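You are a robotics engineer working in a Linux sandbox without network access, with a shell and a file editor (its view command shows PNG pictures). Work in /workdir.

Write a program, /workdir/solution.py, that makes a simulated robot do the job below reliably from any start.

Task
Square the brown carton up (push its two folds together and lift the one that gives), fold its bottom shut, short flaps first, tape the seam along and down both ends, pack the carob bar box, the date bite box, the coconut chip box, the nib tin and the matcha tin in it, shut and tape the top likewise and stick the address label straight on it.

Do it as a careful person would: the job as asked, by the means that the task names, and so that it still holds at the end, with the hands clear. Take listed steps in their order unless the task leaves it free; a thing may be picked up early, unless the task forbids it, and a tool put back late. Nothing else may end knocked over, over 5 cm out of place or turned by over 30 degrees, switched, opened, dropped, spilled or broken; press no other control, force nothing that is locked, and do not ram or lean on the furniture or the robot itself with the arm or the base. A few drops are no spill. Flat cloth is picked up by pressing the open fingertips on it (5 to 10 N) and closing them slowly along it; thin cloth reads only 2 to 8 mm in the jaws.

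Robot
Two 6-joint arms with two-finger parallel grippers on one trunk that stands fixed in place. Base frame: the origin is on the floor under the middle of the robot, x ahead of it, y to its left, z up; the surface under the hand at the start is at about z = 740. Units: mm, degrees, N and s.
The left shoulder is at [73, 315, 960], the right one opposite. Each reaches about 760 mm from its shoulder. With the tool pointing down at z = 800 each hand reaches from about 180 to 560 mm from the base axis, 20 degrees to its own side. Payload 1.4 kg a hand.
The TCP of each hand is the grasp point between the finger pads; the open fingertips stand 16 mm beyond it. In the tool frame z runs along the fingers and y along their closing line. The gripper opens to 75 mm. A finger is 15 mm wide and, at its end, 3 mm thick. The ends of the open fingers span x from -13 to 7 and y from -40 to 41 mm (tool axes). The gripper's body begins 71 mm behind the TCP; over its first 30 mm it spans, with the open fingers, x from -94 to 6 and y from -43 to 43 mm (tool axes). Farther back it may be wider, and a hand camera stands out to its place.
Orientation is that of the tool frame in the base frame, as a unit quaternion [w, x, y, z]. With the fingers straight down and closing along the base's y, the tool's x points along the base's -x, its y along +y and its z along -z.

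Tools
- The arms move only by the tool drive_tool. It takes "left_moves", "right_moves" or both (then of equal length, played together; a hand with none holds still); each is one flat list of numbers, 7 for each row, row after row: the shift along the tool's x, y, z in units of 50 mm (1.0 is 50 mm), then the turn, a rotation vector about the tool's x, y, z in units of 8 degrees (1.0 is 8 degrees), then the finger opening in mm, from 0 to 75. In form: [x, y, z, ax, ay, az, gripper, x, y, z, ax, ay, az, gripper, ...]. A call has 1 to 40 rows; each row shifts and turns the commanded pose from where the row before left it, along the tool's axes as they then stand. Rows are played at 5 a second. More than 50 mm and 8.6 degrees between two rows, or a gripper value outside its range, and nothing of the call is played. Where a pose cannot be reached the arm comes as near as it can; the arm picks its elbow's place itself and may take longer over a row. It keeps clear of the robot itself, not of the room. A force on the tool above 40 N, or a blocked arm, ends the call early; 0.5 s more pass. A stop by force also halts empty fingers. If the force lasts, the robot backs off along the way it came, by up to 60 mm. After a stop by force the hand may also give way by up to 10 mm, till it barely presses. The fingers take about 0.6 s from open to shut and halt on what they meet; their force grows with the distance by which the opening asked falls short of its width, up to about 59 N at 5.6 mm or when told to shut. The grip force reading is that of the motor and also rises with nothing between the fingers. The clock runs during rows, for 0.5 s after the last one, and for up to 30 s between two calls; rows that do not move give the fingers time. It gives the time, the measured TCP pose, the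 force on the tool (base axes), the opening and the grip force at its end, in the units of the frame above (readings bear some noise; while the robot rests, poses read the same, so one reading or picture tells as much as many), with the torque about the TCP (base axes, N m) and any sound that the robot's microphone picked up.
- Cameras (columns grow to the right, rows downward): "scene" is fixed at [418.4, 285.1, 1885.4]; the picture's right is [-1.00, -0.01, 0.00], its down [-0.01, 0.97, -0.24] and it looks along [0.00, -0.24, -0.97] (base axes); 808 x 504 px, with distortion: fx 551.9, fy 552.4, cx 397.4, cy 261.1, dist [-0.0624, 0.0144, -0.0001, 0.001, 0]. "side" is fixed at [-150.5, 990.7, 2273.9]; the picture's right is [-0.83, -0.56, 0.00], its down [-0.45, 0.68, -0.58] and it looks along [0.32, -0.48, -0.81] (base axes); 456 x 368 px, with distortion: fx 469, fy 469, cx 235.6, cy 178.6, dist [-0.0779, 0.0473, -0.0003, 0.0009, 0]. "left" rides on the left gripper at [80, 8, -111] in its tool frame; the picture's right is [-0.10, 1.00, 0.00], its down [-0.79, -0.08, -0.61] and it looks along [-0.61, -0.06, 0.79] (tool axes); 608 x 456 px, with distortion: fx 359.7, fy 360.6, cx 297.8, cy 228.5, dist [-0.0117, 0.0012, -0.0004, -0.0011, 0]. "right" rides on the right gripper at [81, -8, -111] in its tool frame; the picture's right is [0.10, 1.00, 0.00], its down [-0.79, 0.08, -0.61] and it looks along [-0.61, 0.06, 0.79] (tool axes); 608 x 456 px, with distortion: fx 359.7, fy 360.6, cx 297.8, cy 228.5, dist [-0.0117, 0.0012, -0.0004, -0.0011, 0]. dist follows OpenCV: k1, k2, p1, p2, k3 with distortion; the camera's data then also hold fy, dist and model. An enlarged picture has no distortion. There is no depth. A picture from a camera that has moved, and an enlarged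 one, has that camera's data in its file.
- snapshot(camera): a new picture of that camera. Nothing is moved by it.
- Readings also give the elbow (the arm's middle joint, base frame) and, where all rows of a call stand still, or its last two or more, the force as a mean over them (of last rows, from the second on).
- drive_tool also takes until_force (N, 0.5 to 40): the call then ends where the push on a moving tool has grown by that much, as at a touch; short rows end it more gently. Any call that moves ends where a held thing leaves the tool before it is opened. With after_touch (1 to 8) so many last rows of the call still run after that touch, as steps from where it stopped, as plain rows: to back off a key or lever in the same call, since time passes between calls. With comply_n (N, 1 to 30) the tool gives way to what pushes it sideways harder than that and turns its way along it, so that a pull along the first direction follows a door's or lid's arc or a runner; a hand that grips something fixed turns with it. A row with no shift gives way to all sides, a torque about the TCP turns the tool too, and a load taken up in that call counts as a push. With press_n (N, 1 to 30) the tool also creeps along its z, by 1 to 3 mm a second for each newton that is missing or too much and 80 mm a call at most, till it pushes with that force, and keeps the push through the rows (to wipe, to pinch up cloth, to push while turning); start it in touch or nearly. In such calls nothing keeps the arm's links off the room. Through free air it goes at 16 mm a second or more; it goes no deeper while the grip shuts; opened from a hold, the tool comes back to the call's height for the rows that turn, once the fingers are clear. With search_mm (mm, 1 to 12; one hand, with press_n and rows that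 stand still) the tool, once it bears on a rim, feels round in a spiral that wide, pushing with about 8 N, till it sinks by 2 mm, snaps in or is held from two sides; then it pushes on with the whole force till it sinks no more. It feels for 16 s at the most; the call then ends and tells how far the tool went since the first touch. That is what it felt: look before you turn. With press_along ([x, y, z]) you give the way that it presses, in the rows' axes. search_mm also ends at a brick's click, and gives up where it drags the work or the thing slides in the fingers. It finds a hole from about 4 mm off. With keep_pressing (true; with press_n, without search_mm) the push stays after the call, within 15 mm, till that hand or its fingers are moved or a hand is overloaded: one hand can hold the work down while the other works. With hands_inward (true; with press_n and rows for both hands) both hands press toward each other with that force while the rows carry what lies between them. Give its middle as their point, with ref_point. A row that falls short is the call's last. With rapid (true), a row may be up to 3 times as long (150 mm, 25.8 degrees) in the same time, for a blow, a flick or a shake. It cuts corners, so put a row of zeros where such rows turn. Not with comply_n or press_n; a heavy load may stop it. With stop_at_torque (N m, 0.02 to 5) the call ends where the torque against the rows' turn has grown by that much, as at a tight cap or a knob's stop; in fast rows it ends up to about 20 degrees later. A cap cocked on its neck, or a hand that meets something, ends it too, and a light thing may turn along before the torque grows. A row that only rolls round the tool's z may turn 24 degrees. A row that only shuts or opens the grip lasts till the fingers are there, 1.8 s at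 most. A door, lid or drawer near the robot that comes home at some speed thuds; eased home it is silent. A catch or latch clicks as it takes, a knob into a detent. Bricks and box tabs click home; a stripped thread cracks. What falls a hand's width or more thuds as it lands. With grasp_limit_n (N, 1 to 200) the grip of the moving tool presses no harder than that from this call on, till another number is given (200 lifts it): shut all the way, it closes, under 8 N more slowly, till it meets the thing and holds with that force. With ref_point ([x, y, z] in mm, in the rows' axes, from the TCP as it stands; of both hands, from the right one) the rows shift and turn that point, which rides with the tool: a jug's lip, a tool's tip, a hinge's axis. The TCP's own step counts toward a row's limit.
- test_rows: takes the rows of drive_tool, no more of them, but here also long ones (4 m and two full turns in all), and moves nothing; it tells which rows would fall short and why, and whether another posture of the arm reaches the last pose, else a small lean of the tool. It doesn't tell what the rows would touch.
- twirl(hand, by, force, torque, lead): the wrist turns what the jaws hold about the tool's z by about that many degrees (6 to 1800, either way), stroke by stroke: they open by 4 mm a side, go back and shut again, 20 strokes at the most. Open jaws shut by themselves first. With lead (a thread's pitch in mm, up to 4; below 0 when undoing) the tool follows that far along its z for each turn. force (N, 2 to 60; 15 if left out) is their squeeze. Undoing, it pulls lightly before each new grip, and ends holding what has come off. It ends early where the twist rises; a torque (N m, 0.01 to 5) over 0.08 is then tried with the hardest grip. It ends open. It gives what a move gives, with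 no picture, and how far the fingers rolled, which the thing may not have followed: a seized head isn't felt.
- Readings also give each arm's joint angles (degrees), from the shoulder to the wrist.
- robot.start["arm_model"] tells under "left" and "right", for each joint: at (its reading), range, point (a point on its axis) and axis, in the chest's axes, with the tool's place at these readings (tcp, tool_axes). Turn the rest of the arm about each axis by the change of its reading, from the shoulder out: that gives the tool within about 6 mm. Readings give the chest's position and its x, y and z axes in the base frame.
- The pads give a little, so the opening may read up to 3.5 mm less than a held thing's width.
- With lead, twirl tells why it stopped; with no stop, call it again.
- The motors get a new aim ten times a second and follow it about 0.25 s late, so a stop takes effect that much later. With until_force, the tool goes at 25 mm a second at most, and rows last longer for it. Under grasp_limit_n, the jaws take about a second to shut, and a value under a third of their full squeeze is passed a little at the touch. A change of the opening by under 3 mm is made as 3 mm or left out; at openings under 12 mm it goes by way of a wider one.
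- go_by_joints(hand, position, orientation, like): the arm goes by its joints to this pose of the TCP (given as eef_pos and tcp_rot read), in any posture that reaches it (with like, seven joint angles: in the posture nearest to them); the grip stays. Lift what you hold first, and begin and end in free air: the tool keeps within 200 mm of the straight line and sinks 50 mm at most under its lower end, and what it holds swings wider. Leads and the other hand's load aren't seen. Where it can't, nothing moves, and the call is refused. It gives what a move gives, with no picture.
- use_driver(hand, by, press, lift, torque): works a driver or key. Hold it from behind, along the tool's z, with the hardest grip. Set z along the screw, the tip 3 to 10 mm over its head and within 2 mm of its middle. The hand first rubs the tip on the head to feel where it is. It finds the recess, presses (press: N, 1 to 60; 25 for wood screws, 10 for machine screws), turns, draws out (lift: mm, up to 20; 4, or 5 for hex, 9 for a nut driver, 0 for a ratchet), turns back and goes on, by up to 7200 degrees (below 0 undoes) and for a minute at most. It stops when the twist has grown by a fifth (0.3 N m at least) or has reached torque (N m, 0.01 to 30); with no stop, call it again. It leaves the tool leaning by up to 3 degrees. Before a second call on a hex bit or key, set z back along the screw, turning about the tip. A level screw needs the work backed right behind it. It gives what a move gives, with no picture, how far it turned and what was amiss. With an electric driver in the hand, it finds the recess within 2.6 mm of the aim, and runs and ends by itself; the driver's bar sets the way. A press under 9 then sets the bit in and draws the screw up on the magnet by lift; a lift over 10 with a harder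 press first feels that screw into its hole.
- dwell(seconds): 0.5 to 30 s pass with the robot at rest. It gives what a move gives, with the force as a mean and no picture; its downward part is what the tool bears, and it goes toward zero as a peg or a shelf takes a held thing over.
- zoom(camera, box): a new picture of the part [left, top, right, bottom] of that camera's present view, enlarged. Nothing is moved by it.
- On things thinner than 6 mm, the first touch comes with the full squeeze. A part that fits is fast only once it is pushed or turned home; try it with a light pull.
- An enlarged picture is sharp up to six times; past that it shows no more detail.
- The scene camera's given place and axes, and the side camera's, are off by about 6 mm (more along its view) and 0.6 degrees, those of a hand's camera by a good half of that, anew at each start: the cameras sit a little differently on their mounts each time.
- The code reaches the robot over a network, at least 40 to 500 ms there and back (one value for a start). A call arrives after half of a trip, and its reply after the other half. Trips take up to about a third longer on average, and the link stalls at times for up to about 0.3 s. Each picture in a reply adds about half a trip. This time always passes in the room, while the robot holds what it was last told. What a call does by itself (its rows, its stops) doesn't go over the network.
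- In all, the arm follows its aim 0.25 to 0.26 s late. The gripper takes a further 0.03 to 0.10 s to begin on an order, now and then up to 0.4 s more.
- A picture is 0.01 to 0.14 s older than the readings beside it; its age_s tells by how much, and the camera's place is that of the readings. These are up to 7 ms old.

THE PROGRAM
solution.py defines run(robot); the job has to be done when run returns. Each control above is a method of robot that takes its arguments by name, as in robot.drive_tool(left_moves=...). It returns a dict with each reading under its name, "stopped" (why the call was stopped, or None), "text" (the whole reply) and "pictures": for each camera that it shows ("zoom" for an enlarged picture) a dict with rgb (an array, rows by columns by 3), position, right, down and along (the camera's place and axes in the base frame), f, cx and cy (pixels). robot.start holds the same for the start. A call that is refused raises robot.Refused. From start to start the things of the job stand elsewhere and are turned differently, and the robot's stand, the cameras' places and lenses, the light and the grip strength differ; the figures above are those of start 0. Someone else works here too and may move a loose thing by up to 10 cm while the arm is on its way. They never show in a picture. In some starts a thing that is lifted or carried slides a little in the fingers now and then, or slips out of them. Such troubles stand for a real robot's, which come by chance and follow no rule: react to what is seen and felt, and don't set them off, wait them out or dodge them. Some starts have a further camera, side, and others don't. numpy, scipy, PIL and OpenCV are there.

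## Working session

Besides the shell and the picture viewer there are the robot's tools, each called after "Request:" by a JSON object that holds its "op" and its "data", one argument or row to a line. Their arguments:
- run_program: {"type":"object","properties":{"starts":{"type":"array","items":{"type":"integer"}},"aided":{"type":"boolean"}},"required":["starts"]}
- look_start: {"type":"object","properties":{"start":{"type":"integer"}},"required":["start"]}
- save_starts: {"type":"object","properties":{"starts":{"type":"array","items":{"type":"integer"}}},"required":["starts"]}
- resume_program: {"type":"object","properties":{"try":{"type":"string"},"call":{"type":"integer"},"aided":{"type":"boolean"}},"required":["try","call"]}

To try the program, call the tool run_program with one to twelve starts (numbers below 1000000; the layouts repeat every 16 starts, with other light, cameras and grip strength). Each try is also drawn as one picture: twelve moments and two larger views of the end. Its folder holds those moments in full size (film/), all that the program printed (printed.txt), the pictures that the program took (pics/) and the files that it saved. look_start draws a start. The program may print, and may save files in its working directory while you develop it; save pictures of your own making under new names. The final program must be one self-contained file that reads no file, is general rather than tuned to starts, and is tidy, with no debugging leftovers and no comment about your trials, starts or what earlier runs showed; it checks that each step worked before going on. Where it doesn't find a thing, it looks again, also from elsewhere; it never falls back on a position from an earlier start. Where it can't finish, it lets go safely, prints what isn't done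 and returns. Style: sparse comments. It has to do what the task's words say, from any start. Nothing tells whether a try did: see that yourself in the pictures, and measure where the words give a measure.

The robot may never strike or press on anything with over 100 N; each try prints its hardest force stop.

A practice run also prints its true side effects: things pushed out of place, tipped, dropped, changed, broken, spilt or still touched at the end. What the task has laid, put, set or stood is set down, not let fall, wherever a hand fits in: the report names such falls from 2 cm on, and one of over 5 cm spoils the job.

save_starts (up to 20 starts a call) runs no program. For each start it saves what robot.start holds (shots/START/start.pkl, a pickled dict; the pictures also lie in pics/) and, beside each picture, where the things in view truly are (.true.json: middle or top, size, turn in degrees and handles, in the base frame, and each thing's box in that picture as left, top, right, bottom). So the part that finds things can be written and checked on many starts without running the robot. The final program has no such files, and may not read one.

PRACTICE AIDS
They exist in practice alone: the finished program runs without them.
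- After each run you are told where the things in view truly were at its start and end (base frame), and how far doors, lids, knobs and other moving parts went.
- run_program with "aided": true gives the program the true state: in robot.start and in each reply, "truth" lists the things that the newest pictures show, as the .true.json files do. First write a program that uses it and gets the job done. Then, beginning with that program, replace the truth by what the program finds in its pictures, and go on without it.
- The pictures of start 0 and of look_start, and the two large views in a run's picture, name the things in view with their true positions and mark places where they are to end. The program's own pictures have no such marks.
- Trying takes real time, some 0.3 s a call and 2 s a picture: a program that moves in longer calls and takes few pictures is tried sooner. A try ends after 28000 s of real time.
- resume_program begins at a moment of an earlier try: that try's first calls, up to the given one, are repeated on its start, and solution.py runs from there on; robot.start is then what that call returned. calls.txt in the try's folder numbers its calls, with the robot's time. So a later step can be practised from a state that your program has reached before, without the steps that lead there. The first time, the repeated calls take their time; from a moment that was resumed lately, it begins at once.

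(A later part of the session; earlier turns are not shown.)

View /workdir/pics/all0.png

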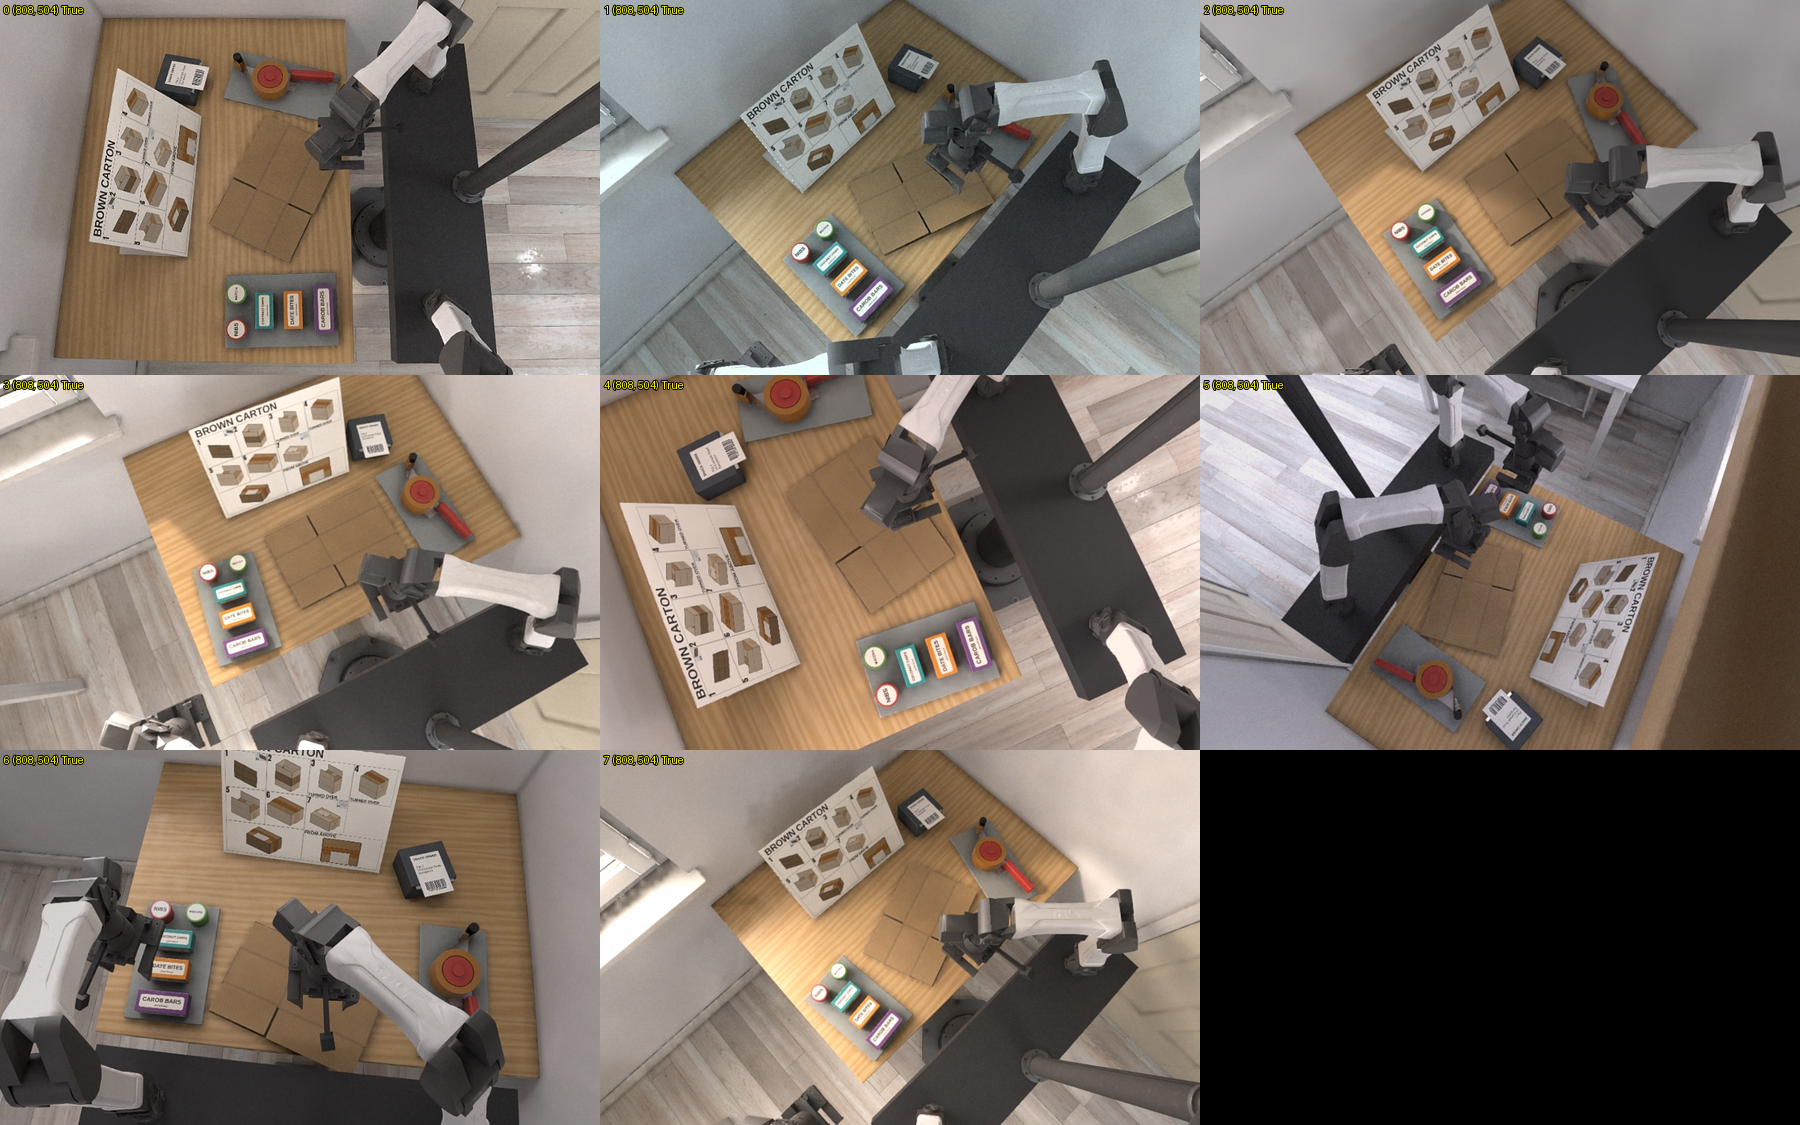

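View /workdir/pics/all1.png

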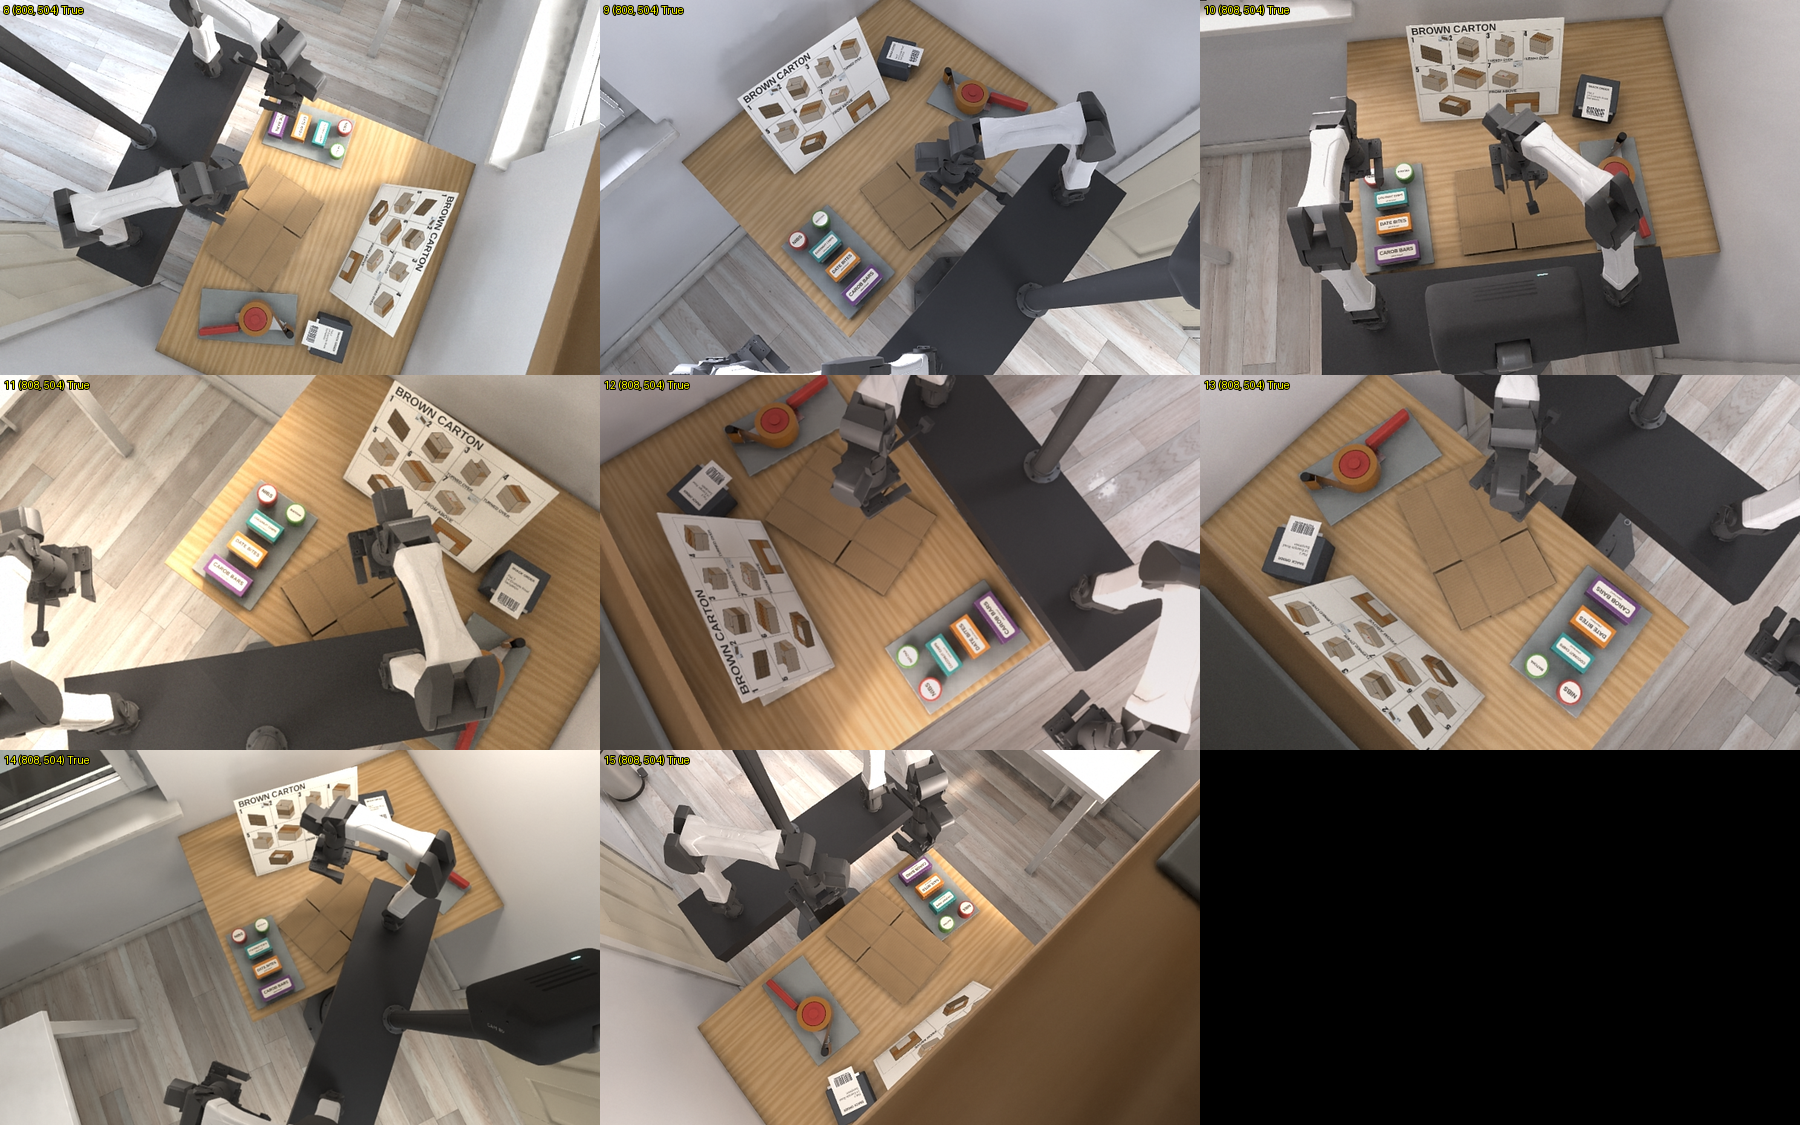

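```bash
cd /workdir && wc -l src/*.py dev/*.py && cat src/a_geometry.py src/b_arms.py src/c_vision.py
```

```text
   138 src/a_geometry.py
   174 src/b_arms.py
    11 src/c_vision.py
   507 src/d_steps.py
   162 dev/core.py
    13 dev/g.py
   101 dev/h.py
   830 dev/lib.py
    27 dev/s1.py
     9 dev/s2.py
    21 dev/s3.py
    28 dev/s4.py
   400 dev/st.py
   180 dev/x.py
  2601 total
"""Squares up the brown carton, tapes its bottom, packs it, tapes its top and labels it."""
import re

import cv2
import numpy as np
from scipy import ndimage
from scipy.optimize import least_squares, minimize
from scipy.spatial.transform import Rotation

rad, deg = np.radians, np.degrees
TABLE = 740.0
UP = np.array([0.0, 0.0, 1.0])
DOWN = np.diag([-1.0, 1.0, -1.0])
SIDE = {"left": 1, "right": -1}
LOW = np.array([-148, -88, 17, -88, 2, -118.0])
HIGH = np.array([173, 118, 175, 88, 178, 118.0])
STIFFNESS = np.array([78, 80, 80, 28, 11, 10.0])  # N m per radian


class Trouble(Exception):
    """A step did not have its effect."""


def V(*a):
    return np.array(a, float)


def unit(v):
    return np.asarray(v, float) / np.linalg.norm(v)


def rx(a):
    c, s = np.cos(rad(a)), np.sin(rad(a))
    return np.array([[1, 0, 0], [0, c, -s], [0, s, c]])


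def ry(a):
    c, s = np.cos(rad(a)), np.sin(rad(a))
    return np.array([[c, 0, s], [0, 1, 0], [-s, 0, c]])


def rz(a):
    c, s = np.cos(rad(a)), np.sin(rad(a))
    return np.array([[c, -s, 0], [s, c, 0], [0, 0, 1]])


def rotvec(R):
    return deg(Rotation.from_matrix(R).as_rotvec())


def from_rotvec(v):
    return Rotation.from_rotvec(rad(v)).as_matrix()


def wrap(a, period=360.0):
    return (a + period / 2) % period - period / 2


def heading(v):
    return deg(np.arctan2(v[1], v[0]))


class Place:
    """A level frame on the table. A carton's seam runs along its y."""

    def __init__(self, x, y, yaw):
        self.origin, self.yaw, self.axes = V(x, y, TABLE), float(yaw), rz(yaw)

    def at(self, x, y, z):
        return self.origin + self.axes @ V(x, y, z)

    def local(self, p):
        return (p - self.origin) @ self.axes

    def tip(self, x, y, z, attitude, grip=None):
        """Waypoint that puts the fingertips at a point of this frame."""
        R = self.axes @ attitude
        return self.at(x, y, z) - 16 * R[:, 2], R, grip

    def moved(self, x=0, y=0, yaw=0):
        return Place(*self.at(x, y, 0)[:2], self.yaw + yaw)

    def towards(self, other, k):
        return Place(*(self.origin + k * (other.origin - self.origin))[:2], self.yaw + k * (other.yaw - self.yaw))

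    def near(self, other, mm, degrees):
        return np.linalg.norm(self.origin - other.origin) < mm and abs(self.yaw - other.yaw) < degrees


def shoulder(hand):
    return V(60, 300 * SIDE[hand], 960)


def ik(hand, p, R):
    """Joint angles for a TCP pose and their least margin to a limit, in degrees."""
    s = SIDE[hand]
    w = p - R @ V(44, 0, 166.3) - shoulder(hand)
    yaw = heading(w)
    N = rz(-yaw) @ R @ DOWN
    lean = deg(np.arcsin(np.clip(-N[1, 2], -1, 1)))
    pitch = deg(np.arctan2(N[0, 2], N[2, 2]))
    roll = deg(np.arctan2(N[1, 0], N[1, 1]))
    r = np.hypot(w[0], w[1]) - 20 + 74 * np.sin(rad(pitch))
    h = w[2] + 74 * np.cos(rad(pitch))
    span = np.hypot(r, h)
    d = np.clip(span, 20, 516.2)
    q2 = deg(np.arctan2(r, h) - np.arccos((d * d + 264 ** 2 - 252.24 ** 2) / (2 * 264 * d)))
    q3 = deg(np.arccos((d * d - 264 ** 2 - 252.24 ** 2) / (2 * 264 * 252.24))) + 13.76
    q = V(-s * yaw, q2, q3, wrap(pitch + 180 - q2 - q3), 90 + s * lean, s * roll)
    return q, min(np.min(q - LOW), np.min(HIGH - q), (512 - span) / 1.5)


def links(hand, q):
    """Shoulder, elbow, wrist pitch, wrist centre, TCP and tool axes for joint angles."""
    s = SIDE[hand]
    Z = rz(-s * q[0])
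    a = shoulder(hand) + Z @ V(20, 0, 0)
    b = a + Z @ ry(q[1]) @ V(0, 0, 264)
    c = b + Z @ ry(q[1] + q[2] - 90) @ V(245, 0, 60)
    P = Z @ ry(q[1] + q[2] + q[3] - 180)
    w = c + P @ V(0, 0, -74)
    R = P @ rx(s * (q[4] - 90)) @ rz(s * q[5]) @ DOWN
    return a, b, c, w, w + R @ V(44, 0, 166.3), R


def jacobian(hand, q):
    """TCP shift (m) and turn for one radian of each joint."""
    p, R = links(hand, q)[4:]
    J = np.zeros((6, 6))
    for i in range(6):
        p1, R1 = links(hand, q + 0.01 * np.eye(6)[i])[4:]
        D = R1 @ R.T
        J[:, i] = np.r_[(p1 - p) / 1000, D[2, 1], D[0, 2], D[1, 0]] / rad(0.01)
    return J


def margin(hand, waypoints):
    return min(ik(hand, *w[:2])[1] for w in waypoints)


STAY = (None, None, None)
FREE = {"left": V(0, 0, 0), "right": V(0, 0, 0)}


def both(*pairs, hands=SIDE):
    return {hand: [pair[hand] for pair in pairs] for hand in hands}


class Arms:
    """Drives the arms along waypoints (position, axes, opening), making up for their soft, sticky joints."""

    def __init__(self, robot):
        self.robot, self.now = robot, robot.start
        self.aim = {h: self.pose(h) for h in SIDE}
        self.sent = dict(self.aim)
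        self.grip = {h: float(np.clip(self.width(h), 0, 75)) for h in SIDE}
        self.sense, self.wrench, self.offset = ({h: np.zeros(6) for h in SIDE} for _ in range(3))
        self.sounds = []

    def call(self, control, **arguments):
        try:
            reply = getattr(self.robot, control)(**arguments)
        except self.robot.Refused as refusal:
            raise Trouble(f"{control} was refused: {refusal}")
        if "left_eef_pos" in reply:
            self.now = reply
        for line in re.findall(r"heard: (.*)", reply["text"]):
            self.sounds += re.findall(r"[a-z]+", line)
        return reply

    def pose(self, hand):
        w, x, y, z = self.now[hand + "_tcp_rot"]
        return V(*self.now[hand + "_eef_pos"]), Rotation.from_quat([x, y, z, w]).as_matrix()

    def tip(self, hand):
        p, R = self.pose(hand)
        return p + 16 * R[:, 2]

    def width(self, hand):
        return self.now[hand + "_gripper_width"]

    def dwell(self, seconds):
        self.call("dwell", seconds=seconds)

    def forget(self, hand):
        self.aim[hand] = self.sent[hand] = self.pose(hand)
        for state in (self.sense, self.wrench, self.offset):
            state[hand] = np.zeros(6)

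    def by_joints(self, hand, p, R):
        x, y, z, w = Rotation.from_matrix(R).as_quat().tolist()
        reply = self.call("go_by_joints", hand=hand, position=p.tolist(), orientation=[w, x, y, z])
        self.forget(hand)
        if reply["stopped"]:
            raise Trouble(reply["stopped"])
        self.aim[hand] = self.sent[hand] = (p, R)

    def interpolate(self, paths, speed, spin, by_joints):
        poses, at, grip = [], dict(self.aim), dict(self.grip)
        for i in range(max(map(len, paths.values()))):
            goal, n = {}, 1
            for h, path in paths.items():
                p, R, opening = path[min(i, len(path) - 1)]
                goal[h] = (at[h][0] if p is None else p, at[h][1] if R is None else R)
                grip[h] = grip[h] if opening is None else opening
                way = np.linalg.norm(goal[h][0] - at[h][0]) / speed
                n = max(n, int(np.ceil(max(way, np.linalg.norm(rotvec(at[h][1].T @ goal[h][1])) / spin) - 1e-6)))
            for k in np.arange(1, n + 1) / n:
                step = {}
                for h, (p, R) in goal.items():
                    p0, R0 = at[h]
                    if by_joints:
                        step[h] = (*links(h, (1 - k) * ik(h, p0, R0)[0] + k * ik(h, p, R)[0])[4:], grip[h])
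                    else:
                        step[h] = (p0 + k * (p - p0), R0 @ from_rotvec(k * rotvec(R0.T @ R)), grip[h])
                poses.append(step)
            at.update(goal)
        return poses

    def command(self, hand, q, sense, wrench):
        """The pose to ask for so that the arm stands at q and pushes with the wrench."""
        reach = np.linalg.norm((links(hand, q)[3] - shoulder(hand))[:2])
        friction = V(0.27, 0.95 + 0.003 * (reach - 330), 0.87, 0.72, 0.6, 0.55)
        give = deg(jacobian(hand, q).T @ wrench / STIFFNESS) if wrench.any() else 0
        return links(hand, np.clip(q + give + friction * sense + self.offset[hand], LOW + 3, HIGH - 3))[4:]

    def move(self, left=None, right=None, speed=30, spin=6, hold=2, push=None, ramp=3, by_joints=False,
             again=2, loose=False, **options):
        """Speed and spin are per row; push gives each hand a force or wrench, reached over ramp rows and kept."""
        paths = {h: path for h, path in (("left", left), ("right", right)) if path}
        push = push or {}
        paths.update({h: [STAY] for h in push if h not in paths})
        poses = self.interpolate(paths, speed, spin, by_joints)
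        poses += poses[-1:] * hold
        for h in paths:
            if margin(h, [poses[-1][h]]) < -25:
                raise Trouble(f"the {h} hand cannot reach there")
        before, sent, rows = dict(self.wrench), dict(self.sent), []
        self.wrench.update({h: np.r_[w, np.zeros(6)][:6] for h, w in push.items()})
        joints, wanted = {h: ik(h, *self.aim[h])[0] for h in paths}, {h: self.wrench[h] for h in paths}
        for i, step in enumerate(poses):
            goal, n, k = {}, 1, min(1, (i + 1) / min(ramp, len(poses)))
            for h in paths:
                q = ik(h, *step[h][:2])[0]
                self.sense[h], joints[h] = np.clip(self.sense[h] + (q - joints[h]) / 0.12, -1, 1), q
                p, R = goal[h] = self.command(h, q, self.sense[h], (1 - k) * before[h] + k * self.wrench[h])
                n = max(n, int(np.linalg.norm(p - sent[h][0]) / 49) + 1,
                        int(np.linalg.norm(rotvec(sent[h][1].T @ R)) / 8.4) + 1)
            for rest in range(n, 0, -1):
                row = {"step": i}
                for h, (p, R) in goal.items():
                    shift, turn = (p - sent[h][0]) / rest, rotvec(sent[h][1].T @ R) / rest
                    row[h] = np.round(np.r_[sent[h][1].T @ shift / 50, turn / 8, step[h][2]], 7).tolist()
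                    sent[h] = (sent[h][0] + shift, sent[h][1] @ from_rotvec(turn))
                rows.append(row)
        for i in range(0, len(rows), 40):
            part = rows[i:i + 40]
            reply = self.call("drive_tool", **{h + "_moves": sum((row[h] for row in part), []) for h in paths}, **options)
            self.grip.update({h: part[-1][h][6] for h in paths})
            stop = reply["stopped"]
            short = [float(x) for pair in re.findall(r"short by ([\d.]+) mm and ([\d.]+)", reply["text"]) for x in pair]
            if stop or short:
                offset = dict(self.offset)
                for h in paths:
                    self.by_joints(h, *self.pose(h))
                slipped = re.search(r"row (\d+).*left the tool", stop or "")
                if (stop and not (loose and slipped)) or max(short, default=0) > 12 or not again:
                    raise Trouble(stop or "a pose was out of reach")
                rest = poses[part[min(int(slipped[1]), len(part) - 1) if slipped else -1]["step"]:]
                if slipped:
                    self.offset = offset
                return self.move(**both(*rest, hands=paths), speed=speed, spin=spin, push=wanted, again=again - 1, loose=loose,
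                                 **options)
        self.sent = sent
        self.aim.update({h: poses[-1][h][:2] for h in paths})

    def go(self, hand, *waypoints, push=None, **options):
        self.move(**{hand: list(waypoints) or [STAY]}, push=None if push is None else {hand: push}, **options)

    def shift(self, hand, by, **options):
        self.go(hand, (self.aim[hand][0] + by, None, None), **options)

    def fingers(self, hand, opening, hold=3, **options):
        self.go(hand, (None, None, opening), hold=hold, **options)

    def trim(self, hand, held=(), gain=0.7, lever=V(0, 0, 0)):
        """Offsets the joints against the pose error, except in the directions in which the lever's end is held."""
        (p, R), (p0, R0) = self.pose(hand), self.aim[hand]
        error = np.r_[(p0 - p) / 1000, rad(rotvec(R0 @ R.T))]
        for normal in held:
            error[:3] -= normal * (normal @ (error[:3] + np.cross(error[3:], lever / 1000)))
        change = deg(np.linalg.solve(jacobian(hand, ik(hand, p0, R0)[0]), error))
        self.offset[hand] = np.clip(self.offset[hand] + gain * change, -8, 8)

    def settle(self, *hands, times=1):
        for _ in range(times):
            for h in hands:
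                self.trim(h)
            self.move(**{h: [STAY] for h in hands}, hold=1)

    def untrim(self, *hands):
        for h in hands or SIDE:
            self.offset[h] = np.zeros(6)

    def park(self, *hands):
        """Takes hands that are in free air out of the cameras' way."""
        self.untrim(*hands)
        hands = hands or tuple(SIDE)
        self.move(**{h: [(V(290, 350 * SIDE[h], 1010), ry(-20) @ DOWN, None)] for h in hands},
                  speed=40, spin=8, hold=0, by_joints=True, push={h: FREE[h] for h in hands})
        for h in hands:
            self.by_joints(h, *self.aim[h])


TALL, SHORT = 179.0, 106.0  # height of the shut end, bottom up and bottom down

# Width, length and height of the goods, and their hues
GOODS = {"carob bar box": ((50, 120, 32), 285), "date bite box": ((48, 95, 36), 28), "coconut chip box": ((45, 90, 36), 185),
         "nib tin": ((54, 54, 38), 355), "matcha tin": ((54, 54, 38), 110)}


class Eyes:
    pass
```

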